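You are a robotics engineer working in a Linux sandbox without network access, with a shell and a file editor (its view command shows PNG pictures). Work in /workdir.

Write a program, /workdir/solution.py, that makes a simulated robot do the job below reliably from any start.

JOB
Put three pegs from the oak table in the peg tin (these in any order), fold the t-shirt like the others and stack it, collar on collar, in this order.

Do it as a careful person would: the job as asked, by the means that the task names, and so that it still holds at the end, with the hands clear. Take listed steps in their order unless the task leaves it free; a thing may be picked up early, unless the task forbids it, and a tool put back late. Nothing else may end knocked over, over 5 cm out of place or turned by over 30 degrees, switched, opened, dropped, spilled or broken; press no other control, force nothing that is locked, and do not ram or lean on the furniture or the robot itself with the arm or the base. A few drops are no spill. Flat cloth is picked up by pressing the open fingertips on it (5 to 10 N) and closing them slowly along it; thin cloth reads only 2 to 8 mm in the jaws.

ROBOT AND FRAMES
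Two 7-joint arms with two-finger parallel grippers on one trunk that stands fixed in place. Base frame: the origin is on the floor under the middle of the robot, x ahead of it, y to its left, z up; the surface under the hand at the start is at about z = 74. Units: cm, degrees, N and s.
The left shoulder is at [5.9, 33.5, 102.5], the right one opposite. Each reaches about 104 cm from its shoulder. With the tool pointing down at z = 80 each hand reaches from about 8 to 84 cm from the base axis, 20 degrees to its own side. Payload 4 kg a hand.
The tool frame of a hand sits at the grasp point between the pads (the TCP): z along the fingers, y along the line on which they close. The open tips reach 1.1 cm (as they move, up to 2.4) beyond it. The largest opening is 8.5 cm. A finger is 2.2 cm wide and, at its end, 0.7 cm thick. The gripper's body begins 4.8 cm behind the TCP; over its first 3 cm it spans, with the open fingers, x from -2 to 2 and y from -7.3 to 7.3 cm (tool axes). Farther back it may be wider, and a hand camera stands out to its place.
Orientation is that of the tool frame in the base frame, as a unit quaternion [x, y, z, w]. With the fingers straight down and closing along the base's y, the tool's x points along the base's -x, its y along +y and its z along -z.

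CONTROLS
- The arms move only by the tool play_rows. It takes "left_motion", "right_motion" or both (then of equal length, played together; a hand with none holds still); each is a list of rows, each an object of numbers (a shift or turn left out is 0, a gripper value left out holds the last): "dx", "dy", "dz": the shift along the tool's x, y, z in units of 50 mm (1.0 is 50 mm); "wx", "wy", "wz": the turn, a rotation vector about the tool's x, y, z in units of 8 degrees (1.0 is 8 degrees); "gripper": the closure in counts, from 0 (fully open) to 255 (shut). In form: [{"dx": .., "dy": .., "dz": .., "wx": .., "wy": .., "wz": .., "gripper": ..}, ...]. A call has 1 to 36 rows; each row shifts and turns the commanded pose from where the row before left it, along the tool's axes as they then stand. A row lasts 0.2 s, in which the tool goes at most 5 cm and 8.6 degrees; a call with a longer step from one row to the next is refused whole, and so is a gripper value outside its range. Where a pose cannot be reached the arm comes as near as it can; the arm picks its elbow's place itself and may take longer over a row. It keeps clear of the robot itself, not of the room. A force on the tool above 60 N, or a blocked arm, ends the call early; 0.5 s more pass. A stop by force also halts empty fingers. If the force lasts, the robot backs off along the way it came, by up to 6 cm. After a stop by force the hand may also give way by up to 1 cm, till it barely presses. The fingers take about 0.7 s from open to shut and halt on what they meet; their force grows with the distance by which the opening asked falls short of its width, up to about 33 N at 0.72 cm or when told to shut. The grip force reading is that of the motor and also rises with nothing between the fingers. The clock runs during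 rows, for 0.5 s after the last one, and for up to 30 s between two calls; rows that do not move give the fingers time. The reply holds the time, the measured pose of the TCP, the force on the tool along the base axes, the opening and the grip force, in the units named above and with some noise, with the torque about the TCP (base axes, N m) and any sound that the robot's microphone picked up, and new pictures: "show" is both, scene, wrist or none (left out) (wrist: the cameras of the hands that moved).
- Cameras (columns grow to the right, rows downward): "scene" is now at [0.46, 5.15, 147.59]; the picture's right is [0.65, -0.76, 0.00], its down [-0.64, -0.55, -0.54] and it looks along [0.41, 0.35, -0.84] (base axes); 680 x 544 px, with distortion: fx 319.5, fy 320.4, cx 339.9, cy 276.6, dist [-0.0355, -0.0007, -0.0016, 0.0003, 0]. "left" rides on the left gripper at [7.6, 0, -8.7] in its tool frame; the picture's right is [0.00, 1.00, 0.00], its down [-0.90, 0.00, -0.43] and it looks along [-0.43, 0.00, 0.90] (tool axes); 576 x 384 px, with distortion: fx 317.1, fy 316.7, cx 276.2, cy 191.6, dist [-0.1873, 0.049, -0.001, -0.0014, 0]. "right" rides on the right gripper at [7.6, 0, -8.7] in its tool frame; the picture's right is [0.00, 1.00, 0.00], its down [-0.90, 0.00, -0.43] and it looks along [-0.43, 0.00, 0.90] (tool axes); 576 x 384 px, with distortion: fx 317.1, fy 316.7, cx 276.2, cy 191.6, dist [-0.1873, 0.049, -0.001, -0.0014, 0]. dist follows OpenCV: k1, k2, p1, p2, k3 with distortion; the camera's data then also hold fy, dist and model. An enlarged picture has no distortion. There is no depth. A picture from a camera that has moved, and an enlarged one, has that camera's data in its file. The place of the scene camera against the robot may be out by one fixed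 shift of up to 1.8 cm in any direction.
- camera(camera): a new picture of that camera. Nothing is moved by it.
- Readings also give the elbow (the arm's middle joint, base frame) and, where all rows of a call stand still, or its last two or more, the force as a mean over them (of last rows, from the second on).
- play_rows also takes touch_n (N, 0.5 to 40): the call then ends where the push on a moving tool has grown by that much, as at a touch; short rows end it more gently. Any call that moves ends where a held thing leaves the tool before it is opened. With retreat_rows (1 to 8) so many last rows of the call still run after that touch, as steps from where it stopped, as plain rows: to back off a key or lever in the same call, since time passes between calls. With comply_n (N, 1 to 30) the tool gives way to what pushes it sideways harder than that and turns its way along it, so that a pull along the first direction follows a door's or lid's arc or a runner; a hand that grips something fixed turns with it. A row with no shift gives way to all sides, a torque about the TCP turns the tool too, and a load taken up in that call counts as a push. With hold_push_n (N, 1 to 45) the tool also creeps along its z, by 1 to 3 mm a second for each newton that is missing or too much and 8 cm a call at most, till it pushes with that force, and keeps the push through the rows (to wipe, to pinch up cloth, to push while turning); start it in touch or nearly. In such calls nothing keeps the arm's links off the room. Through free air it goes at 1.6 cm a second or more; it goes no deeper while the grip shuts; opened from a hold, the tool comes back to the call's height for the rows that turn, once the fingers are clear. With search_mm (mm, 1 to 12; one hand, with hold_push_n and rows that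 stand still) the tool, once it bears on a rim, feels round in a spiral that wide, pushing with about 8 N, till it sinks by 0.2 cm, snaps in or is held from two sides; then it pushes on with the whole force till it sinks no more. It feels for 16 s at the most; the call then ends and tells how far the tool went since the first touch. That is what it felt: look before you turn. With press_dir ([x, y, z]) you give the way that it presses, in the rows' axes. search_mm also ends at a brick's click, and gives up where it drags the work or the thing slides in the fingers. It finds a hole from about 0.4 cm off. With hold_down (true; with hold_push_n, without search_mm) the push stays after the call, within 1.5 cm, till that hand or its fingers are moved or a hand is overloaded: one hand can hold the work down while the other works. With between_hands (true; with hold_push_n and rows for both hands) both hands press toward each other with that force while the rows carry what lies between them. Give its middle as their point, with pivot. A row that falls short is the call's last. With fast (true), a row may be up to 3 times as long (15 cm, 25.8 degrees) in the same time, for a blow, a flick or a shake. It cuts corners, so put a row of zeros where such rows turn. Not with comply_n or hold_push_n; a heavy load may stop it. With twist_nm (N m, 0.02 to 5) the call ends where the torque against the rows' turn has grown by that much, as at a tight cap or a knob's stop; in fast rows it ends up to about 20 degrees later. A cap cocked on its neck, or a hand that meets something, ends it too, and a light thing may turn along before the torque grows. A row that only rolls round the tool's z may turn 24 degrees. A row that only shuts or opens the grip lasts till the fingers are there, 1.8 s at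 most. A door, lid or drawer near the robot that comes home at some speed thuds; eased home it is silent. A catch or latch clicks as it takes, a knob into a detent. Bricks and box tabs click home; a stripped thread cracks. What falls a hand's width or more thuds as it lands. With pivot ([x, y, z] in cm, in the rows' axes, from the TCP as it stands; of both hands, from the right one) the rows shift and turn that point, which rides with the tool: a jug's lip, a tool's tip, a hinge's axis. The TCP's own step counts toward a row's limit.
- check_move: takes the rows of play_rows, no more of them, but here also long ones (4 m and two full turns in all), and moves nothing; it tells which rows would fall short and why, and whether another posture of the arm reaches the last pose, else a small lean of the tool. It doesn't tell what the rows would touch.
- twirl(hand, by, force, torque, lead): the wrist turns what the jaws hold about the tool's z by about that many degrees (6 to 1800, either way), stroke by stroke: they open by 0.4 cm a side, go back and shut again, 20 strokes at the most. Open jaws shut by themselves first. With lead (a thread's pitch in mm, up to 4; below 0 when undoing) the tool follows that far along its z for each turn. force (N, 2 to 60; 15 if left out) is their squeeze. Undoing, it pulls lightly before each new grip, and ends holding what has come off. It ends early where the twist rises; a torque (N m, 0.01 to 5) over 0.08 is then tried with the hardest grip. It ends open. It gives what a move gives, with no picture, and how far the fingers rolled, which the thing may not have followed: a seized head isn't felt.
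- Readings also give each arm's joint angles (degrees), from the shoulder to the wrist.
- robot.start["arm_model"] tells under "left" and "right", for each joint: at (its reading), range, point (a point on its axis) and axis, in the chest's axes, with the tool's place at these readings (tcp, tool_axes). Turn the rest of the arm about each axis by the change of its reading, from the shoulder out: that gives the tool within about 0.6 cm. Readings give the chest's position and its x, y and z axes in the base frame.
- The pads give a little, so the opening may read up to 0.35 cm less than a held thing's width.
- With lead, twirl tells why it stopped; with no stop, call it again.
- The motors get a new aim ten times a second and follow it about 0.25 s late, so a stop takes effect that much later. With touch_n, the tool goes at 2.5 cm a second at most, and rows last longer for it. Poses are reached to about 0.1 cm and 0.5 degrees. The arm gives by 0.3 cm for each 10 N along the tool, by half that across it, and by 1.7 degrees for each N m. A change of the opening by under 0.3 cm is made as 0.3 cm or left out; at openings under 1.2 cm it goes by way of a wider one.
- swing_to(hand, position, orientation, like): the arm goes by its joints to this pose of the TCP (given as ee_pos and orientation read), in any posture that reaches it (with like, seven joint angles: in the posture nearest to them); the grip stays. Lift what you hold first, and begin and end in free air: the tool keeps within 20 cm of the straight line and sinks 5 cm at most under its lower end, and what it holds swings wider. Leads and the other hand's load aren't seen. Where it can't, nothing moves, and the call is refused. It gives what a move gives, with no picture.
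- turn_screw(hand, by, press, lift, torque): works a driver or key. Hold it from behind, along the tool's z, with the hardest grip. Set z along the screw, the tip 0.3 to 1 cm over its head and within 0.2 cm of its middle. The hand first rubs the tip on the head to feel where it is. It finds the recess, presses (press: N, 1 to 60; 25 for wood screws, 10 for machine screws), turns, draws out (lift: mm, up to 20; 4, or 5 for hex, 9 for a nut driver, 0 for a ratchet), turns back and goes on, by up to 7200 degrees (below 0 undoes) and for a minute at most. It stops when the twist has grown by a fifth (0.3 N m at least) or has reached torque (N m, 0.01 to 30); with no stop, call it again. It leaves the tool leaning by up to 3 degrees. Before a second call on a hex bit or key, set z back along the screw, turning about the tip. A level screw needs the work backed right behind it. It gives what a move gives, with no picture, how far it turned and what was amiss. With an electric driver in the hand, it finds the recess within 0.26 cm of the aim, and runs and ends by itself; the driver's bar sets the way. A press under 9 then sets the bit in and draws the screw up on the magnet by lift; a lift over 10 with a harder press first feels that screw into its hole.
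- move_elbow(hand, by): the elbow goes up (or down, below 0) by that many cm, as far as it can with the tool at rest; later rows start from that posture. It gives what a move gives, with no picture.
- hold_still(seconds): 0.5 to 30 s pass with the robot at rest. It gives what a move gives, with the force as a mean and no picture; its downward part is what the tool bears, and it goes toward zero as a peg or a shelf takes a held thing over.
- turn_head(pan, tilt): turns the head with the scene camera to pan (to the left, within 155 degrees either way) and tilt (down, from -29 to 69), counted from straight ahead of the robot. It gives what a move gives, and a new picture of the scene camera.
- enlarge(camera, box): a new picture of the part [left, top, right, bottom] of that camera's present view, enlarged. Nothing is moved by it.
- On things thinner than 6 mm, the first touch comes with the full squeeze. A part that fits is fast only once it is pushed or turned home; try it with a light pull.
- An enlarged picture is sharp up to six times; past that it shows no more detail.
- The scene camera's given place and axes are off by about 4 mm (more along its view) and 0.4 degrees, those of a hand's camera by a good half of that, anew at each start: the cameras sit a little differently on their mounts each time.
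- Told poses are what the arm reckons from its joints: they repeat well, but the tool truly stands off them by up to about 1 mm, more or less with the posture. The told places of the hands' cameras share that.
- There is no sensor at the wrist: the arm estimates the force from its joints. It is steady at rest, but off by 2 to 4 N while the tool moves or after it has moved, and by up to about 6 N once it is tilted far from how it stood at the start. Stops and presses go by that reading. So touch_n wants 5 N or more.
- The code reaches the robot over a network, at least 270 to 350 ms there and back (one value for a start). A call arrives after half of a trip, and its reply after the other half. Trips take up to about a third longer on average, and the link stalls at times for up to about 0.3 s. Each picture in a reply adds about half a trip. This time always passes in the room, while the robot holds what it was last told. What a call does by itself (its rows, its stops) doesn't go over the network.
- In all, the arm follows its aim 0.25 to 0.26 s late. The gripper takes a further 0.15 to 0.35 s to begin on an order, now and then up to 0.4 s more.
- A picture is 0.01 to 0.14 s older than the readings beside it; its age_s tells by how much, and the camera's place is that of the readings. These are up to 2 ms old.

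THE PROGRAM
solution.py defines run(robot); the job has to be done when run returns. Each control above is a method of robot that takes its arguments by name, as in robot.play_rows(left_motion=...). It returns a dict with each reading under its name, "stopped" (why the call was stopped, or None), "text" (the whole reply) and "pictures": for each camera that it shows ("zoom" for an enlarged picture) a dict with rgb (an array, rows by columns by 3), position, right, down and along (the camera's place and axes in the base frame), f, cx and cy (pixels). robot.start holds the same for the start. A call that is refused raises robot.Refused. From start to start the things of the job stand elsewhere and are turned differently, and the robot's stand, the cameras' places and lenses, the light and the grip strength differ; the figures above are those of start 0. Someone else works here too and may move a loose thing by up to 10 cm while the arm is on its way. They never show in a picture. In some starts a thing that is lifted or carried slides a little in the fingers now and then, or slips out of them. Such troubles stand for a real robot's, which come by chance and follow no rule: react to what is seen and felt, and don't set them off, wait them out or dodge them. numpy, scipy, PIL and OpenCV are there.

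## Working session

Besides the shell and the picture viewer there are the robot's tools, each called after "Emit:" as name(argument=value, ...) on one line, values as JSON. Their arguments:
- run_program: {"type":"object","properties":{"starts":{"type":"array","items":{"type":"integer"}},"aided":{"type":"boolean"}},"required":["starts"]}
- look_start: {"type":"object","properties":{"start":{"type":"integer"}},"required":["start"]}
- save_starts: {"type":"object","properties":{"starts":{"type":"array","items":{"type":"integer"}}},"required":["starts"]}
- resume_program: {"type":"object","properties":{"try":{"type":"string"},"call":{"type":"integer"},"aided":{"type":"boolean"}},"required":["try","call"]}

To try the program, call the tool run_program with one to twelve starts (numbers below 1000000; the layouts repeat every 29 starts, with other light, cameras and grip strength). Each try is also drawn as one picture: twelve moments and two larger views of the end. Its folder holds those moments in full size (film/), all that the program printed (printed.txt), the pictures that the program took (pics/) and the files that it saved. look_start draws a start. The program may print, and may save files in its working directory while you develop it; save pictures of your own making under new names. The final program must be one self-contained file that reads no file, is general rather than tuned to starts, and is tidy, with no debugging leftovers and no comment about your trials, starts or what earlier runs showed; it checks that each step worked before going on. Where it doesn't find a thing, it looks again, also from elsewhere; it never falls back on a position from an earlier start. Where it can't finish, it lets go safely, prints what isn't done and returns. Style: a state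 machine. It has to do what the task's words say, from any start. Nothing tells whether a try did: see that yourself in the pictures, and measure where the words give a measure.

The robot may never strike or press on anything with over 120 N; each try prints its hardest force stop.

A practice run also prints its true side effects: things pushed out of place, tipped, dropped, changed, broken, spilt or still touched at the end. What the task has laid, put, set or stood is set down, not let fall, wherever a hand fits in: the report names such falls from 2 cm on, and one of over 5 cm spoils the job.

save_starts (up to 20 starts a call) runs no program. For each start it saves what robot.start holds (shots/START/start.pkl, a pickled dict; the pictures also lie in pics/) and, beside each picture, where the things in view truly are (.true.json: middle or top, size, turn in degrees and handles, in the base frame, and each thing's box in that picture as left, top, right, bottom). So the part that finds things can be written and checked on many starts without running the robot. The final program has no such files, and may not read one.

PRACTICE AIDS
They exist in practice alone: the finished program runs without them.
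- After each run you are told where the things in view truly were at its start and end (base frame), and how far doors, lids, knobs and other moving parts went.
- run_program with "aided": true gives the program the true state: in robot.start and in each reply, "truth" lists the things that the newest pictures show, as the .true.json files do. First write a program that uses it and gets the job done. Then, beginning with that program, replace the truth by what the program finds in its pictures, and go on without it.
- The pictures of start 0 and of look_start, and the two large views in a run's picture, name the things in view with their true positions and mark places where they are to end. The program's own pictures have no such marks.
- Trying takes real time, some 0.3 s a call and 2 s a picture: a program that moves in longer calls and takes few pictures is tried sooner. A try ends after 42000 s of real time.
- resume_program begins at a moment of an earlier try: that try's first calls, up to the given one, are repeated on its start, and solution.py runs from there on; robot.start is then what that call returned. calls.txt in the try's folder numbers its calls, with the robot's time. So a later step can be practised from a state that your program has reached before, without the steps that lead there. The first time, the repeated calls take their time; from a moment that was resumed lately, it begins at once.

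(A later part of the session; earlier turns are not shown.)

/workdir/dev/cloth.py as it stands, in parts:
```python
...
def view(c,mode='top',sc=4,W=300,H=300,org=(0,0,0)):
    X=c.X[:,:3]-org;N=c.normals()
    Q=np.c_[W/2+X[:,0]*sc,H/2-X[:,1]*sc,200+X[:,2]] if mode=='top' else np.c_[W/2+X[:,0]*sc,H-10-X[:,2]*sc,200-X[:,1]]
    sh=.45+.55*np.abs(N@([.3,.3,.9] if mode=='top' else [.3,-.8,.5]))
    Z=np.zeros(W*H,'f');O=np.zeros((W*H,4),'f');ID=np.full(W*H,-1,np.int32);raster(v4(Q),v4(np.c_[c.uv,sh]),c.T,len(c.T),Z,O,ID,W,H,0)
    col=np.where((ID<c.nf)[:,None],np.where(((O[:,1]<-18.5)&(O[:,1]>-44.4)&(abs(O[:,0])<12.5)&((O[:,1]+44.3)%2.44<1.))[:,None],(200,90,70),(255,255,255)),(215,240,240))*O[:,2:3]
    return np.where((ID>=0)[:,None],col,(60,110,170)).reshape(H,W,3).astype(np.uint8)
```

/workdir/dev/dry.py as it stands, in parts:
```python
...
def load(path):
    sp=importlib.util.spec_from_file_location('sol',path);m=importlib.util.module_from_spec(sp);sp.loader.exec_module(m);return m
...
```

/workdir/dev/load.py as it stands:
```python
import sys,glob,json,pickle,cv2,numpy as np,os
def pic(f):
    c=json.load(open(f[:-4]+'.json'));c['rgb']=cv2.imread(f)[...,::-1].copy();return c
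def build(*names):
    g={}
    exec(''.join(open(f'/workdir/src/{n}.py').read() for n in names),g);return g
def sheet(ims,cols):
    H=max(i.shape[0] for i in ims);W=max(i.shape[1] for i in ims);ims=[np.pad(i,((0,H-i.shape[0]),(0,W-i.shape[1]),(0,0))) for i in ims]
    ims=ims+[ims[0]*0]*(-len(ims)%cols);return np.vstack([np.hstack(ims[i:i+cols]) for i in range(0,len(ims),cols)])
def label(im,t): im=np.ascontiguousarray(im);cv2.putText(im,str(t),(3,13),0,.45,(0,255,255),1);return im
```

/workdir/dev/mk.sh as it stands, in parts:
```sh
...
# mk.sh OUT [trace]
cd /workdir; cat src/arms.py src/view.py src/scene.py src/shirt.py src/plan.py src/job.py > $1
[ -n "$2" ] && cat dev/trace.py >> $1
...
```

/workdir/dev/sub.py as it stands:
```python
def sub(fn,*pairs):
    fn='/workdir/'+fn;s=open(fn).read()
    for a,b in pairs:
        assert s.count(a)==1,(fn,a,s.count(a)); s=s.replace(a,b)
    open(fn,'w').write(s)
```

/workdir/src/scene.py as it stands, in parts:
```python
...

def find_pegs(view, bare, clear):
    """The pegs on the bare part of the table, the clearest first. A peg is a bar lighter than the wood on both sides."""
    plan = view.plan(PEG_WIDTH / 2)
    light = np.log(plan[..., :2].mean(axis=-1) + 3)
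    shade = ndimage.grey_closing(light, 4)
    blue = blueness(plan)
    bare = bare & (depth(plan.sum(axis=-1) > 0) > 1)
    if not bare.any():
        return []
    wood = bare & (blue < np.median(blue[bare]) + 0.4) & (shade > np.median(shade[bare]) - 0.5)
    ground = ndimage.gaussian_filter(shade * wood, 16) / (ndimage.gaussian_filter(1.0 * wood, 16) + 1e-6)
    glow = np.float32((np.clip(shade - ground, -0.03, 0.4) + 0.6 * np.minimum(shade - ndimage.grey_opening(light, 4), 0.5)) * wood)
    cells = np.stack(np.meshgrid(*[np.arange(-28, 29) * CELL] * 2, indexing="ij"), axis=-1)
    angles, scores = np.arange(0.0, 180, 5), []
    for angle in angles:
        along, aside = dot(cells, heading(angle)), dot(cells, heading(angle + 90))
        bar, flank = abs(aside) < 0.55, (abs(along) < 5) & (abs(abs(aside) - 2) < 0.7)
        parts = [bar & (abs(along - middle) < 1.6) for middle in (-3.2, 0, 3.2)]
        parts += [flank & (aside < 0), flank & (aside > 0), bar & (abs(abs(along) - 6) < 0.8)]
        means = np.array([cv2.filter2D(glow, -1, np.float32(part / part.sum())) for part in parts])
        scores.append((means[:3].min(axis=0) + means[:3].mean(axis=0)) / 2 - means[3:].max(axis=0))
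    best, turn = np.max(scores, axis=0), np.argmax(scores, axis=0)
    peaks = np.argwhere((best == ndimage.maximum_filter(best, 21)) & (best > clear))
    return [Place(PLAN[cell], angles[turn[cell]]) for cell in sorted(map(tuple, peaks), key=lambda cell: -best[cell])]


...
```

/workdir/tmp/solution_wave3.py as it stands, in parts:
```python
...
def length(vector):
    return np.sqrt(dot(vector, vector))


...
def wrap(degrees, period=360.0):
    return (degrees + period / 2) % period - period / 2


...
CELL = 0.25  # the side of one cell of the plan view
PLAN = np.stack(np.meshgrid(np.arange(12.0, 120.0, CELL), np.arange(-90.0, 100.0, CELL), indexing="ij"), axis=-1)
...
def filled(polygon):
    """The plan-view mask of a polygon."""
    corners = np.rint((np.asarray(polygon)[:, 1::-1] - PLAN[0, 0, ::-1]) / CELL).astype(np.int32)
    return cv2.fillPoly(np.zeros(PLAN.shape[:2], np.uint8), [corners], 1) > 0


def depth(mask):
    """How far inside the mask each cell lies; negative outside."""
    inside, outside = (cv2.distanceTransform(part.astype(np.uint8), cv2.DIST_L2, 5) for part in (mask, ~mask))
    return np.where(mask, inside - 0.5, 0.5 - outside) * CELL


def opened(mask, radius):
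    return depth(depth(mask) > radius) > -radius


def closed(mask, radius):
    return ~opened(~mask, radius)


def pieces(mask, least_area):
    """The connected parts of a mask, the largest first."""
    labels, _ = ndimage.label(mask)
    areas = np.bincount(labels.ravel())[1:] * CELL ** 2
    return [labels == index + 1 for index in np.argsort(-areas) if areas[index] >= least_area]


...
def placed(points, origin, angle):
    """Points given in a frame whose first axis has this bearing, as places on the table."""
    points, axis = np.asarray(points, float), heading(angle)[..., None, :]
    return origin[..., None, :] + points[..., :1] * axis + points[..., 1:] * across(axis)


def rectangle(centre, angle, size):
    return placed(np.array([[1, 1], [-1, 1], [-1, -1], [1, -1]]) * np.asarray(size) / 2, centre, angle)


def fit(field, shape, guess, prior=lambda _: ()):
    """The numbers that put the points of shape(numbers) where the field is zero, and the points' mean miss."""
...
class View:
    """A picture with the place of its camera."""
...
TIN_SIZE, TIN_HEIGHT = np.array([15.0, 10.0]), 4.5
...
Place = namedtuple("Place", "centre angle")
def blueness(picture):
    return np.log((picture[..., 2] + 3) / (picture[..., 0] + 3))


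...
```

View /workdir/tmp/a.png

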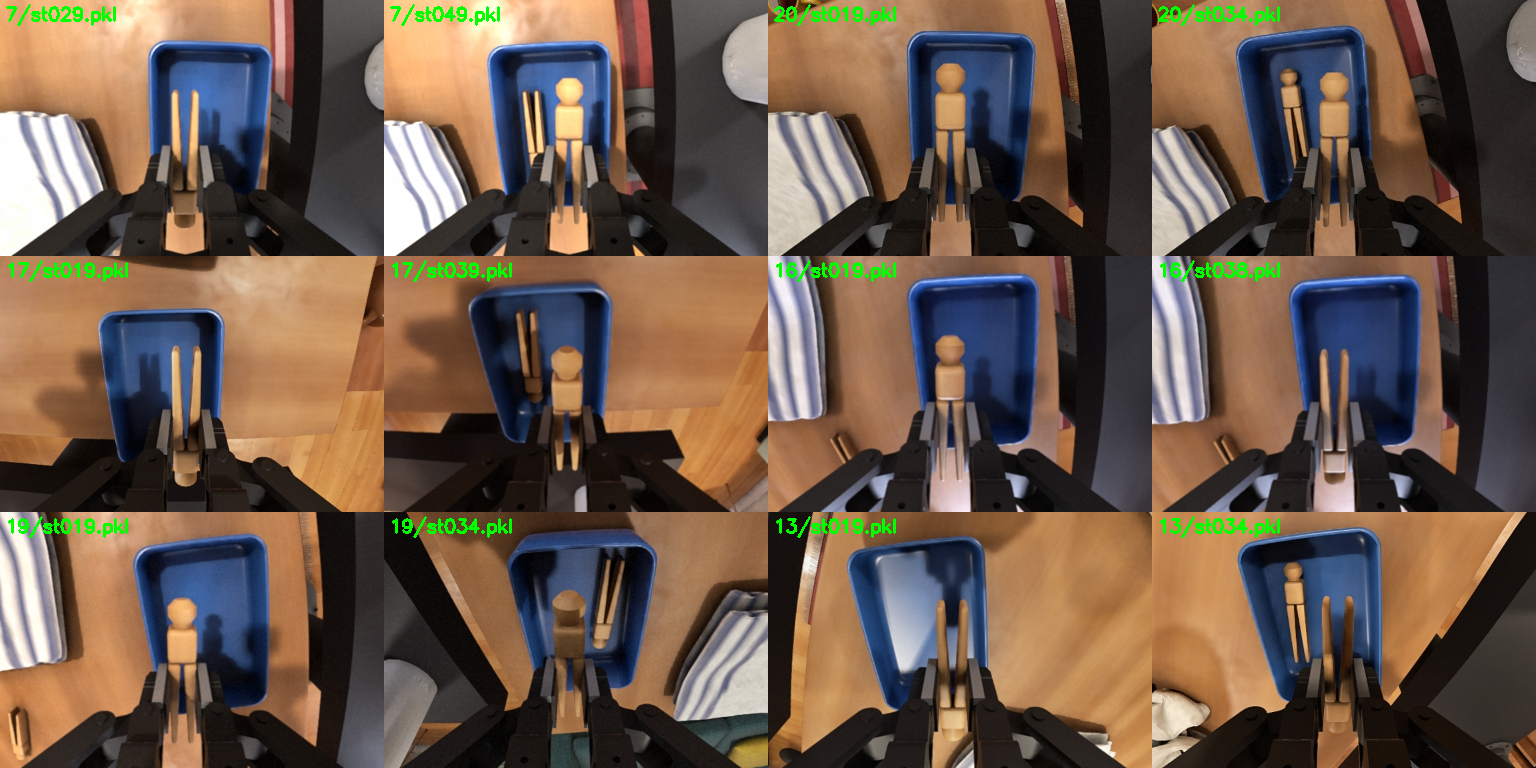

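```bash
cd /workdir; cat dev/fake.py
```

```text
"""Offline stand-in for the robot, with the cloth model."""
import sys,os,pickle,json,glob,numpy as np,cv2
sys.path.insert(0,'/workdir/dev')
from scipy.spatial.transform import Rotation as Rot
import cloth as CL
from lay import things
HANDS=('left','right')
def rotv(v): return cv2.Rodrigues(np.asarray(v,float))[0]
def logm(R): return cv2.Rodrigues(R)[0].ravel()
class Kin:
    def __init__(s,m):
        P=np.array(m['point']+[m['tcp']],float)+[0,0,102.48];A=np.array(m['axis'],float);A/=np.linalg.norm(A,axis=1)[:,None];T=np.array(m['tool_axes']).T
        for j in range(7):
            R=rotv(A[j]*np.radians(-m['at'][j]));P[j+1:]=(P[j+1:]-P[j])@R.T+P[j];A[j+1:]=A[j+1:]@R.T;T=R@T
        s.P,s.A,s.T=P,A,Rot.from_matrix(T).as_matrix();s.lim=np.array(m['range'],float);s.q=np.array(m['at'],float);s.upd()
    def fk(s,q):
        P=s.P.copy();A=s.A.copy();T=s.T
        for j in range(7):
            R=rotv(A[j]*np.radians(q[j]));P[j+1:]=(P[j+1:]-P[j])@R.T+P[j];A[j+1:]=A[j+1:]@R.T;T=R@T
        return P,A,T
    def upd(s): s.pts,_,s.R=s.fk(s.q);s.p=s.pts[7]
    def ik(s,p,R,q):
        for it in range(40):
            P,A,T=s.fk(q);e=np.r_[p-P[7],30*logm(R@T.T)]
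            if np.linalg.norm(e)<.02: break
            J=np.vstack([np.cross(A,P[7]-P[:7]).T,30*A.T]);w=np.ones(7)
            for k in range(2):
                dq=np.degrees(w*(J.T@np.linalg.solve((J*w)@J.T+.5*np.eye(6),e)));bad=(q+dq>s.lim[:,1]-2)|(q+dq<s.lim[:,0]+2)
                if not bad.any(): break
                w[bad]=.001
            q=np.clip(q+dq*min(1,15/(np.abs(dq).max()+1e-9)),s.lim[:,0]+2,s.lim[:,1]-2)
        return q,np.linalg.norm(e)
    def balls(s,w):
        P=s.pts;L=[]
        for a,b,r in((P[1],P[3],5),(P[3],P[5],4.6),(P[5],s.p-s.R[:,2]*10,4.5)): L+=[(*(a+(b-a)*t),r) for t in np.linspace(0,1,9)]
        for y in(-1,1): L+=[(*(s.p+s.R@[0,y*(w*.33+2.6),-4]),2),(*(s.p+s.R@[0,y*(w*.5+.5),0]),1.1),(*(s.p+s.R@[0,y*2,-8]),3)]
        return np.array(L+[(*(s.p+s.R@[7.6,0,-10.5]),2.8)])
TABLES={0:(21,77),1:(28,31),2:(22,28),3:(29,73),4:(27,57),5:(21,77),6:(33,68),7:(21.5,50),8:(32,51),9:(22,37),10:(31,70),11:(31,51),12:(23,46),13:(21,51.5),14:(21.5,46.5),15:(26,51),16:(23.5,48),17:(26.5,51),18:(23,59),19:(21.5,48),20:(22.5,53),21:(21.5,48),22:(34,57),23:(36,72),24:(22.5,46.5),25:(22,43),26:(21,77),27:(26,60),28:(33,62)}
HIDDEN={10:dict(pile=((73,-14),-95)),18:dict(tin=((74.8,41.7),35)),23:dict(pile=((68,-14),-93),tin=((52.5,17),100)),27:dict(pile=((66,-17),-68),tin=((41,-11),110))}
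def ext(w): return np.interp(w,[0,4.5,6.5,8.5],[2.4,2.2,1.8,1.1])
def make_ball(c,rs):
    idx=np.where(np.linalg.norm(c.uv-[rs.uniform(-10,10),rs.uniform(-38,-22)],axis=1)<1.6)[0];c.X[:,2]=.1+c.par['th']*(1-c.side)/2;c.X[:,0]*=-1
    for d,T in(((0,0,46),1.6),((0,0,0),.8),((rs.randn(),rs.randn(),-34),1.6)):
        for i in range(int(T/.05)): c.step(.05,idx,c.X[idx,:3]+np.array(d)/int(T/.05))
    for i in range(24): c.step(.05)
class Fake:
    class Refused(Exception): pass
    def __init__(s,start,seed=0,state=None,**par):
        s.rs=rs=np.random.RandomState(start*1000+seed);L=start%29;s.base=pickle.load(open(f'/workdir/shots/{L}/start.pkl','rb'))
        cwd=os.getcwd();os.chdir('/workdir');T=things(L);os.chdir(cwd);g=lambda n:[t for t in T if t['name']==n];hid=HIDDEN.get(L,{})
        s.arm={h:Kin(s.base['arm_model'][h]) for h in HANDS};s.w={h:8.5 for h in HANDS};s.aim=dict(s.w);s.held={h:None for h in HANDS};s.peg={h:None for h in HANDS};s.F={h:np.zeros(3) for h in HANDS}
        s.pile=hid.get('pile') or (g('folded white t-shirt')[0]['centre'][:2],g('folded white t-shirt')[0]['yaw'])
        s.tin=hid.get('tin') or (g('peg tin')[0]['centre'][:2],g('peg tin')[0]['yaw'])
        s.pegs=[dict(p=np.array(t['centre'],float),R=rotv([0,0,np.radians(t['yaw'])])) for t in g('peg')]
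        x,y=TABLES[L];s.table=(x,x+72,y-100,y);s.head=list(s.base['head pan, tilt'])
        s.c=c=CL.Cloth(**par);sh=g('white t-shirt')[0]
        if state is None:
            B=np.load('/workdir/dev/balls.npy');c.X[:]=B[(start+seed*7)%len(B)];m=c.X[:,:2].mean(0);d=c.X[c.keys[3],:2]-m;e=np.array(sh['own_corners'][3][:2])-sh['centre'][:2];a=np.arctan2(e[1],e[0])-np.arctan2(d[1],d[0])
            c.X[:,:2]=(c.X[:,:2]-m)@rotv([0,0,a])[:2,:2].T+sh['centre'][:2]
        else: state(s)
        c.V[:]=0;c.O[:]=c.X;s.setboxes();s.t=0;s.active=0;s.awake=0;s.notes=[];s.film=[];s.sm={h:(s.arm[h].p.copy(),s.arm[h].R.copy()) for h in HANDS};s.lastfilm=-9;s.cam=None;s.calls=0
        s.start=dict(s.base);s.start.update(s.reply())
    def setboxes(s):
        t=s.table;s.boxes=[(((t[0]+t[1])/2,(t[2]+t[3])/2,-1.5),(36,50,1.5),0),((*s.pile[0],2.05),(10.75,12.2,2.05),np.radians(s.pile[1])),((*s.tin[0],2.25),(7.5,5,2.25),np.radians(s.tin[1])),((-10,0,-1.5),(22,50,1.5),0)]
        s.c.boxes(s.boxes)
    def note(s,x):
        if not s.notes or s.notes[-1][1][:14]!=x[:14]: s.notes.append((round(s.t,1),x))
    def X(s): return s.c.X[:,:3]+[0,0,74]
    def truth(s):
        X=s.X();r=lambda a:np.round(a,1).astype(float).round(1).tolist()
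        return [dict(name='white t-shirt',centre=r(X.mean(0)),own_corners=r(X[s.c.keys[:4]]),neck=r(X[s.c.keys[4]]),lies_open=0,top_z=r(X[:,2].max())),dict(name='dolly tin',top=[*s.tin[0],74.4],yaw=s.tin[1]),dict(name='peg tin',centre=[*s.tin[0],76.2],yaw=s.tin[1]),
          dict(name='folded white t-shirt',centre=[*s.pile[0],77.1],yaw=s.pile[1])]+[dict(name='peg',centre=r(p['p']),yaw=float(np.degrees(np.arctan2(p['R'][1,0],p['R'][0,0])))) for p in s.pegs]
    def reply(s,stopped=None,text='',cams=()):
        r=dict(stopped=stopped,text=text,t=round(s.t,1),truth=s.truth(),pictures={k:s.picture(k) for k in cams});r['head pan, tilt']=list(s.head);s.calls+=1
        for h,a in s.arm.items():
            o=s.w[h]
            r.update({h+'_ee_pos':a.p.round(2).tolist(),h+'_orientation':Rot.from_matrix(a.R).as_quat().round(3).tolist(),h+'_contact_force':(s.F[h]+s.rs.randn(3)*.7).round(1).tolist(),h+'_opening':round(o,2),h+'_joint angles':a.q.round(1).tolist(),h+'_elbow':a.pts[3].tolist()})
        return r
    def picture(s,k,box=None): return s.cam.shoot(s,k,box) if s.cam else {}
    def floor(s,p):
        z=-1e3
        for j,(c,sz,a) in enumerate(s.boxes[:3]):
            l=(p[:2]-c[:2])@rotv([0,0,a])[:2,:2]
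            if (np.abs(l)<sz[:2]).all(): z=max(z,74.4 if j==2 and (np.abs(l)<np.array(sz[:2])-.3).all() else 74+c[2]+sz[2])
        return z
    def contact(s,h):
        """Depth of the deepest fingertip corner under what bears it."""
        a=s.arm[h];w=s.w[h];pen=-9
        if a.p[2]>84: return pen
        for y in(-1,1):
            for x in(-.8,.8):
                for o in(0.,.7):
                    p=a.p+a.R@[x,y*(w/2+o),ext(w)];z=s.floor(p)
                    if s.held[h] is None and x>0 and o==0: lay=min(.9,.06*(np.linalg.norm(s.c.X[:,:2]-p[:2],axis=1)<1.4).sum())
                    elif s.held[h] is not None: lay=.1
                    elif x<0 and o==0: lay=0
                    pen=max(pen,z+lay-p[2])
        if s.peg[h] is not None:
            q=s.peg[h][0]
            for e in(-4.8,4.8): p=q['p']+q['R'][:,0]*e;pen=max(pen,s.floor(p)+.8-p[2])
        return pen
    def fingers(s,h,dt):
        a=s.arm[h];c=s.c;w0=s.w[h];aim=s.aim[h];tip=a.p+a.R[:,2]*ext(w0)
        if aim<w0-.01:
            if s.peg[h] is None and s.held[h] is None and aim<1.5:
                for q in s.pegs:
                    l=(q['p']-a.p)@a.R
                    if abs(l[0])<4.5 and abs(l[1])<w0/2 and -1<l[2]<2.4 and abs(q['R'][:,0]@a.R[:,1])<.5:
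                        l[1]=0;x=a.R.T@q['R'][:,0];x[1]=0;x/=np.linalg.norm(x);s.peg[h]=(q,l,np.column_stack([x,[0,1,0],np.cross(x,[0,1,0])]))
            if s.held[h] is None and s.peg[h] is None and w0>2:
                l=(s.X()-tip)@a.R;near=(np.abs(l[:,1])<w0/2+.1)&(np.abs(l[:,0])<1.3)&(l[:,2]>-3.5)&(l[:,2]<(1.6 if s.contact(h)>-.3 else .2))
                if near.sum()>=1 and (np.abs(l[near,1]).max()>w0/2-1.6):
                    i=np.where(near)[0];l0=l[i];l1=l0.copy();l1[:,1]*=.12;l1[:,2]=np.minimum(l0[:,2],0)*.5-.25-np.maximum(w0/2-np.abs(l0[:,1])-.3,0)*.9
                    s.held[h]=dict(i=i,l0=l0,l1=l1,w0=w0,min=min(.9,.15+.03*len(i)));s.awake=1.2
            lo=1.6 if s.peg[h] is not None else s.held[h]['min'] if s.held[h] else 0
            s.w[h]=max(aim,lo,w0-12*dt)
        elif aim>w0+.01:
            s.w[h]=min(aim,w0+12*dt)
            if s.held[h] and s.w[h]>1.3: s.held[h]=None
            if s.peg[h] is not None and s.w[h]>1.8:
                q=s.peg[h][0];z=s.floor(q['p'])+.8
                if q['p'][2]-z>1.5: s.note(f'peg fell {q["p"][2]-z:.1f}')
                q['p'][2]=z;q['R']=rotv([0,0,np.arctan2(q['R'][1,0],q['R'][0,0])]);s.peg[h]=None
        if s.peg[h] is not None: q,l,R=s.peg[h];q['p']=a.p+a.R@l;q['R']=a.R@R
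    def tick(s,dt):
        for _ in range(max(1,round(dt/.05))):
            s.t+=.05;idx=[];to=[]
            for h,a in s.arm.items():
                s.fingers(h,.05);p,R=s.sm[h];p=p+(a.p-p)*.33;R=R@rotv(logm(R.T@a.R)*.33);s.sm[h]=(p,R);H=s.held[h]
                if H:
                    f=np.clip((H['w0']-s.w[h])/(H['w0']-H['min']),0,1);idx.append(H['i']);to.append(p+(H['l0']+(H['l1']-H['l0'])*f+[0,0,ext(s.w[h])])@R.T-[0,0,74]);s.awake=1.2
            if s.awake>0:
                s.awake-=.05;s.active+=.05
                s.c.step(.05,*((np.concatenate(idx),np.vstack(to)) if idx else ()))
                if s.awake<=0: s.c.V[:]=0
                if s.c.hit[2]>200: s.note('cloth on tin')
                s.c.hit[:]=0
                if s.active-s.lastfilm>=s.filmdt or s.awake<=0: s.lastfilm=s.active;s.snap()
    filmdt=1e9
    def snap(s):
        im=CL.view(s.c,org=(55,(s.table[2]+s.table[3])/2,0),sc=2.6,W=220,H=280);yc=(s.table[2]+s.table[3])/2
        px=lambda p:(int(110+(p[0]-55)*2.6),int(140-(p[1]-yc)*2.6))
        for c,sz,a in s.boxes[:3]: cv2.polylines(im,[np.array([px(c[:2]+rotv([0,0,a])[:2,:2]@(np.array(k)*sz[:2])) for k in((1,1),(1,-1),(-1,-1),(-1,1))])],True,(0,0,0))
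        for k,i in enumerate(s.c.keys): cv2.putText(im,'1234n'[k],px(s.c.X[i]),0,.4,(0,0,255),1)
        for h,a in s.arm.items(): cv2.circle(im,px(a.p),3,(0,200,0),-1)
        im=np.ascontiguousarray(np.rot90(im));cv2.putText(im,f'{s.t:.0f}',(2,12),0,.4,(0,255,255));s.film.append(im)
    def forces(s):
        for h in HANDS: s.F[h]=np.array([0,0,max(0,s.contact(h))*33.])
        if all(s.held.values()):
            i,j=[s.held[h]['i'] for h in HANDS];c=s.c;over=np.linalg.norm(c.X[i,None,:3]-c.X[j,:3],axis=2)-np.linalg.norm(c.uv[i,None]-c.uv[j],axis=2)
            f=max(0,over.max()+.5)*2.5;u=s.arm['right'].p-s.arm['left'].p;u/=np.linalg.norm(u);s.F['left']+=u*f;s.F['right']-=u*f
            if f>14: s.note(f'overstretch {f:.0f}')
    def clash(s):
        A,B=[s.arm[h].balls(s.w[h]) for h in HANDS];gap=(np.linalg.norm(A[:,None,:3]-B[:,:3],axis=2)-A[:,3:]-B[:,3]).min()
        for b in np.vstack([A[18:],B[18:]]):
            if b[2]<86 and b[3]>1.5:
                for j,(c,sz,a) in enumerate(s.boxes[:3]):
                    l=np.abs((b[:3]-c-[0,0,74])@rotv([0,0,a]))-sz
                    if np.linalg.norm(np.maximum(l,0))<b[3]: s.note(f'body hits box{j}')
        return gap
    def play_rows(s,left_motion=None,right_motion=None,show=None,touch_n=None,fast=False,hold_push_n=None,press_dir=None):
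        M={h:m for h,m in zip(HANDS,(left_motion,right_motion)) if m};n=len(next(iter(M.values())));k=3 if fast else 1
        if n>36 or any(len(m)!=n for m in M.values()): raise s.Refused('rows')
        D={h:np.array([[r.get(x,0) for x in('dx','dy','dz','wx','wy','wz')] for r in m])*[5,5,5,8,8,8] for h,m in M.items()}
        for d in D.values():
            if np.linalg.norm(d[:,:3],axis=1).max()>5*k or np.linalg.norm(d[:,3:],axis=1).max()>8.6*k: raise s.Refused(f'step too long {np.linalg.norm(d[:,:3],axis=1).max()} {np.linalg.norm(d[:,3:],axis=1).max()}')
        s.tick(.2);cmd={h:(s.arm[h].p.copy(),s.arm[h].R.copy()) for h in M};s.forces();F0={h:s.F[h].copy() for h in M};stop=None;text=''
        for i in range(n):
            m=2 if not touch_n else max(2,int(np.ceil(max(np.linalg.norm(d[i,:3]) for d in D.values())/.25)))
            for h in M:
                if 'gripper' in M[h][i]:
                    if not 0<=M[h][i]['gripper']<=255: raise s.Refused('gripper')
                    s.aim[h]=8.5*(1-M[h][i]['gripper']/255)
            if all(not d[i].any() for d in D.values()) and any('gripper' in M[h][i] for h in M): m=7
            for j in range(1,m+1):
                for h in M:
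                    p,R=cmd[h];a=s.arm[h]
                    if hold_push_n: p[2]-=np.clip((hold_push_n/33-s.contact(h))*.6,-.16,.16)
                    a.q,e=a.ik(p+R@D[h][i,:3]*j/m,R@rotv(np.radians(D[h][i,3:])*j/m),a.q);a.upd()
                    if e>.5: text=f'{h} hand out of reach row {i} q={a.q.round()} p={a.p.round()}'
                if s.clash()<1: text='hand out of reach: would meet the other arm'
                s.tick(.1);s.forces()
                if touch_n and any(np.linalg.norm(s.F[h]-F0[h])>touch_n for h in M): stop='touch'
                if any(np.linalg.norm(s.F[h])>60 for h in M): stop='force';s.note('FORCE STOP')
                if stop: break
            if text: s.note(text)
            if stop or text: break
            cmd={h:(p+R@D[h][i,:3],R@rotv(np.radians(D[h][i,3:]))) for h,(p,R) in cmd.items()}
        s.tick(.8);s.forces()
        return s.reply(stop,text,{'both':['scene',*M],'scene':['scene'],'wrist':list(M)}.get(show,()))
    def swing_to(s,hand,position,orientation,like=None):
        a=s.arm[hand];q,e=a.ik(np.array(position),Rot.from_quat(orientation).as_matrix(),np.array(like,float))
        if e>.3: raise s.Refused('swing')
        a.q=q;a.upd();s.sm[hand]=(a.p.copy(),a.R.copy());s.tick(1.5);s.t+=6;return s.reply()
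    def turn_head(s,pan,tilt): s.head=[pan,tilt];s.tick(1.5);return s.reply(cams=['scene'])
    def hold_still(s,seconds): s.tick(seconds+.4);return s.reply()
    def camera(s,camera): s.tick(.5);return s.reply(cams=[camera])
    def enlarge(s,camera,box): s.tick(.5);r=s.reply();r['pictures']={'zoom':s.picture(camera,box)};return r
def sheet(ims,cols):
    ims=list(ims)+[ims[0]*0]*(-len(ims)%cols);return np.vstack([np.hstack(ims[i:i+cols]) for i in range(0,len(ims),cols)])
```

```bash
cd /workdir; cat > tmp/t.py <<'E'
import sys;sys.path.insert(0,'dev')
from load import *
g=build('arms','view','scene');globals().update({k:v for k,v in g.items() if k[0]!='_'})
def rim(centre,angle):
    corners=rectangle(centre,angle,TIN_SIZE)
    return (corners[:,None]+(np.roll(corners,-1,axis=0)-corners)[:,None]*np.linspace(0.15,0.85,9)[:,None]).reshape(-1,2)
def tin_below(view,expected):
    plan=view.plan(TIN_HEIGHT)
    blue=opened((blueness(plan)>0.6)&(plan[...,2]>25)&(length(PLAN-expected.centre)<12),0.1)
    if blue.sum()*CELL**2<30: return None,9,blue
    hull=filled(cv2.convexHull(PLAN[blue].astype(np.float32))[:,0])
    numbers,miss=fit(depth(hull),lambda x:rim(x[:2],x[2]),np.append(*expected))
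    return Place(numbers[:2],numbers[2]),miss,blue
for r in (7,20,17,16,19,13):
    for f in sorted(glob.glob(f'runs/009_start{r}/st*.pkl')):
        s=pickle.load(open(f,'rb'))
        for t in s['truth']:
            if t['name']=='dolly tin': T=t
        for h in('left','right'):
            if h in s['pictures'] and 0.7<s[h+'_opening']<2.3:
                e=Place(*s['job']['tin']);p,m,b=tin_below(View(s['pictures'][h]),e)
                print(f[14:],'head',(e.centre-T['top'][:2]).round(1),round(wrap(e.angle-T['yaw'],180)),'wrist',(p.centre-T['top'][:2]).round(1),round(wrap(p.angle-T['yaw'],180)),round(m,2),b.sum()/16)
E
python3 tmp/t.py; awk '/== move_peg/{p=1} /== unfold/{exit} p' runs/009_start16/log.txt | grep -v "^    \[\|^== \|enlarge" | sed 's/play_rows//; s/ F\[[^]]*\]//g; s/real=//' | cut -c1-130 | head -36
```

```text
7/st029.pkl head [0.3 0.3] 1 wrist [-0. -0.] 1 1.0 77.1875
7/st049.pkl head [0.4 0.3] -2 wrist [-0.  -0.2] -1 0.42 63.9375
7/st069.pkl head [0.4 0.3] -2 wrist [ 0.  -0.1] 1 0.61 57.9375
20/st019.pkl head [0.3 0.9] 0 wrist [ 0.1 -0.1] 1 0.15 76.75
20/st034.pkl head [0.2 0.9] -5 wrist [ 0.3 -0.2] -2 0.18 69.625
20/st057.pkl head [0.2 0.9] 1 wrist [ 0.2 -0.3] 0 0.16 60.0
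20/st082.pkl head [0.3 0.9] 0 wrist [ 0. -1.] -1 0.39 58.75
17/st019.pkl head [0.5 0. ] -2 wrist [-0.   0.1] -4 0.74 73.375
17/st039.pkl head [0.5 0. ] -2 wrist [0.  0.1] -1 0.18 67.875
17/st067.pkl head [0.5 0. ] -2 wrist [0.1 0.1] 0 0.15 60.6875
16/st019.pkl head [0.6 1.2] -4 wrist [-0.  -0.3] 2 0.15 99.5625
16/st038.pkl head [0.6 1.2] -4 wrist [-0.  -0.4] 2 0.3 103.0625
16/st058.pkl head [0.7 1.1] 1 wrist [ 0.2 -0.5] -1 0.33 81.125
16/st073.pkl head [0.6 0.7] 5 wrist [ 0.1 -0.7] 0 0.25 67.375
19/st019.pkl head [0.5 0.9] -7 wrist [-0.   0.1] 1 0.09 90.5
19/st034.pkl head [0.6 0.9] -4 wrist [0.2 0.6] 0 0.17 49.125
19/st049.pkl head [0.6 0.9] -4 wrist [ 0.  -0.1] 0 0.27 66.875
13/st019.pkl head [0.4 0.3] -6 wrist [-0.4  0.6] -1 0.33 53.375
13/st034.pkl head [0.4 0.3] -5 wrist [ 0.4 -0.5] 0 0.27 79.3125
13/st049.pkl head [0.4 0.3] -5 wrist [ 0.2 -0.5] 2 0.34 72.9375
#9 2 ['fast'] t=28.6 96 l:[48.6, 22.5, 88.9] ln16 j3=-34 o0.0 r:[53.3, -12.9, 89.0] ln16 j3=-35 o0.0 
#10 12 ['fast'] t=32.7 113 l:[20.2, 76.7, 103.8] ln16 j3=8 o0.0 r:[20.0, -76.7, 104.0] ln16 j3=6 o0.0 
   visible_pegs -> [[[30.2, -2.2], 40.0], [[48.0, 29.0], 25.0], [[49.0, -13.0], 95.0], [[73.0, 45.8], 10.0], [[79.2, 45.8], 170.0]
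#12 20 ['fast'] t=40.7 142 l:[30.1, -2.2, 89.0] ln16 j3=-52 o4.99 
#13 camera
#14 3 [] t=45.8 162 l:[29.4, -3.0, 76.9] ln5 j3=-44 o4.99 
#15 3 ['touch_n'] t=47.6 168 l:[29.5, -3.0, 74.5] ln5 j3=-42 o4.99 
#16 1 [] t=49.2 173 l:[29.5, -3.0, 74.5] ln5 j3=-42 o1.6 
#17 3 [] t=51.3 184 l:[29.5, -3.0, 83.9] ln16 j3=-53 o1.6 
#18 10 [] t=54.1 197 l:[33.6, -22.9, 83.1] ln5 j3=-34 o1.6 
#19 camera
#20 1 ['fast'] t=56.1 204 l:[33.5, -22.9, 89.0] ln16 j3=-40 o1.6 
#21 19 ['fast'] t=59.4 219 l:[56.3, 43.6, 97.7] ln16 j3=-15 o0.0 stopped in row 12 (left hand): the held thing left the tool; the 
     ['heard: thud']
#22 swing_to  t=62.5 231 l:[20.2, 76.7, 103.9] ln16 j3=3 o0.0 r:[20.0, -76.7, 104.0] ln16 j3=6 o0.0 
#24 5 [] t=65.1 240 l:[20.2, 76.6, 84.0] ln16 j3=1 o0.0 
#25 30 [] t=71.9 267 l:[33.4, -22.8, 82.9] ln5 j3=-37 o0.0 
#26 1 [] t=72.9 272 l:[33.4, -22.9, 80.0] ln5 j3=-35 o0.0 
#27 9 ['touch_n'] t=76.4 284 l:[33.5, -22.9, 74.4] ln5 j3=-33 o0.0 stopped in row 9 (left hand): the force on the tool changed by 
!! move_peg: the peg did not come down in its place
#28 3 ['fast'] t=77.8 289 l:[33.5, -22.8, 89.0] ln16 j3=-41 o0.0 
#29 19 ['fast'] t=83.2 308 l:[20.6, 76.7, 103.8] ln16 j3=12 o0.0 
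   visible_pegs -> [[[48.0, 29.0], 25.0], [[49.0, -13.0], 95.0], [[61.8, 37.2], 100.0], [[79.0, 45.8], 170.0], [[73.0, 45.8], 10.0
#31 12 ['fast'] t=89.4 336 l:[47.9, 28.8, 89.5] ln16 j3=-17 o5.04 
#32 camera
#33 3 [] t=94.2 357 l:[47.2, 29.3, 77.0] ln5 j3=-9 o5.04 
#34 3 ['touch_n'] t=96.1 363 l:[47.2, 29.3, 74.4] ln5 j3=-7 o5.04 
#35 1 [] t=97.7 370 l:[47.2, 29.3, 74.4] ln5 j3=-7 o1.6 
#36 4 [] t=100.0 381 l:[47.3, 29.2, 90.0] ln16 j3=-18 o1.6 
#37 18 [] t=104.4 402 l:[33.5, -23.1, 83.0] ln5 j3=-44 o1.57 
#38 camera
#39 1 ['fast'] t=106.2 412 l:[33.5, -23.1, 89.1] ln16 j3=-49 o1.57 
#40 19 ['fast'] t=110.9 433 l:[19.7, 76.7, 104.0] ln16 j3=1 o1.57 
#42 5 [] t=114.2 447 l:[19.8, 76.7, 84.0] ln16 j3=-2 o1.57 
#43 30 [] t=121.0 526 l:[33.5, -23.0, 83.1] ln5 j3=-40 o1.57 
#44 1 [] t=122.1 534 l:[33.4, -22.9, 79.9] ln5 j3=-38 o1.57 
```

```bash
cd /workdir; mkdir -p tmp/src3 && cp src/*.py dev/trace.py tmp/src3/; cat dev/sub.py; cat > tmp/e.py <<'E'
import sys;sys.path.insert(0,'/workdir/dev')
from sub import sub
sub('src/scene.py',('''def find_pegs(view, bare, clear):''','''def tin_below(view, expected):
    """The tin's place in a close picture from above, found by its rim; None where it does not show."""
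    plan = view.plan(TIN_HEIGHT)
    blue = opened((blueness(plan) > 0.6) & (plan[..., 2] > 25) & (length(PLAN - expected.centre) < 19) & ~view.hidden(TIN_HEIGHT), 0.1)
    parts = pieces(closed(blue, 1.5), 35)
    if not parts:
        return None
    hull = filled(cv2.convexHull(PLAN[parts[0]].astype(np.float32))[:, 0])
    corners = rectangle(np.zeros(2), 0.0, TIN_SIZE)
    rim = np.concatenate([corners + (np.roll(corners, 1, axis=0) - corners) * share for share in np.linspace(0.15, 0.85, 9)])
    numbers, miss = fit(depth(hull), lambda x: placed(rim, x[:2], x[2]), np.append(PLAN[hull].mean(axis=0), expected.angle))
    return Place(numbers[:2], numbers[2]) if miss < 1.2 else None


def find_pegs(view, bare, clear):'''.replace(" & ~view.hidden(TIN_HEIGHT)","")))
E
python3 tmp/e.py; cat > tmp/t.py <<'E'
import sys;sys.path.insert(0,'dev')
from load import *
g=build('arms','view','scene');globals().update({k:v for k,v in g.items() if k[0]!='_'})
for r in (7,20,17,16,19,13):
    for f in sorted(glob.glob(f'runs/009_start{r}/st*.pkl')):
        s=pickle.load(open(f,'rb'))
        for t in s['truth']:
            if t['name']=='dolly tin': T=t
        for h in('left','right'):
            if h in s['pictures'] and 0.7<s[h+'_opening']<2.3:
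                e=Place(*s['job']['tin']);p=tin_below(View(s['pictures'][h]),e)
                print(f[14:],p and ((p.centre-T['top'][:2]).round(1),round(wrap(p.angle-T['yaw'],180))),end='; ')
E
python3 tmp/t.py
```

```text
def sub(fn,*pairs):
    fn='/workdir/'+fn;s=open(fn).read()
    for a,b in pairs:
        assert s.count(a)==1,(fn,a,s.count(a)); s=s.replace(a,b)
    open(fn,'w').write(s)
7/st029.pkl (array([-0., -0.]), 1); 7/st049.pkl (array([-0. , -0.2]), -1); 7/st069.pkl (array([ 0. , -0.1]), 1); 20/st019.pkl (array([ 0.1, -0.1]), 1); 20/st034.pkl (array([ 0.3, -0.2]), -2); 20/st057.pkl (array([ 0.2, -0.3]), 1); 20/st082.pkl (array([ 0.1, -0.7]), -2); 17/st019.pkl (array([-0. ,  0.1]), -4); 17/st039.pkl (array([0. , 0.1]), -1); 17/st067.pkl (array([0.1, 0.1]), 0); 16/st019.pkl (array([-0. , -0.3]), 2); 16/st038.pkl (array([-0. , -0.4]), 3); 16/st058.pkl (array([ 0.2, -0.5]), -1); 16/st073.pkl (array([ 0.1, -0.6]), -2); 19/st019.pkl (array([-0. ,  0.1]), 1); 19/st034.pkl (array([0.2, 0.6]), 1); 19/st049.pkl (array([ 0. , -0.1]), 0); 13/st019.pkl (array([-0.4,  0.5]), -2); 13/st034.pkl (array([ 0.4, -0.4]), 0); 13/st049.pkl (array([ 0.2, -0.5]), 2); 
```

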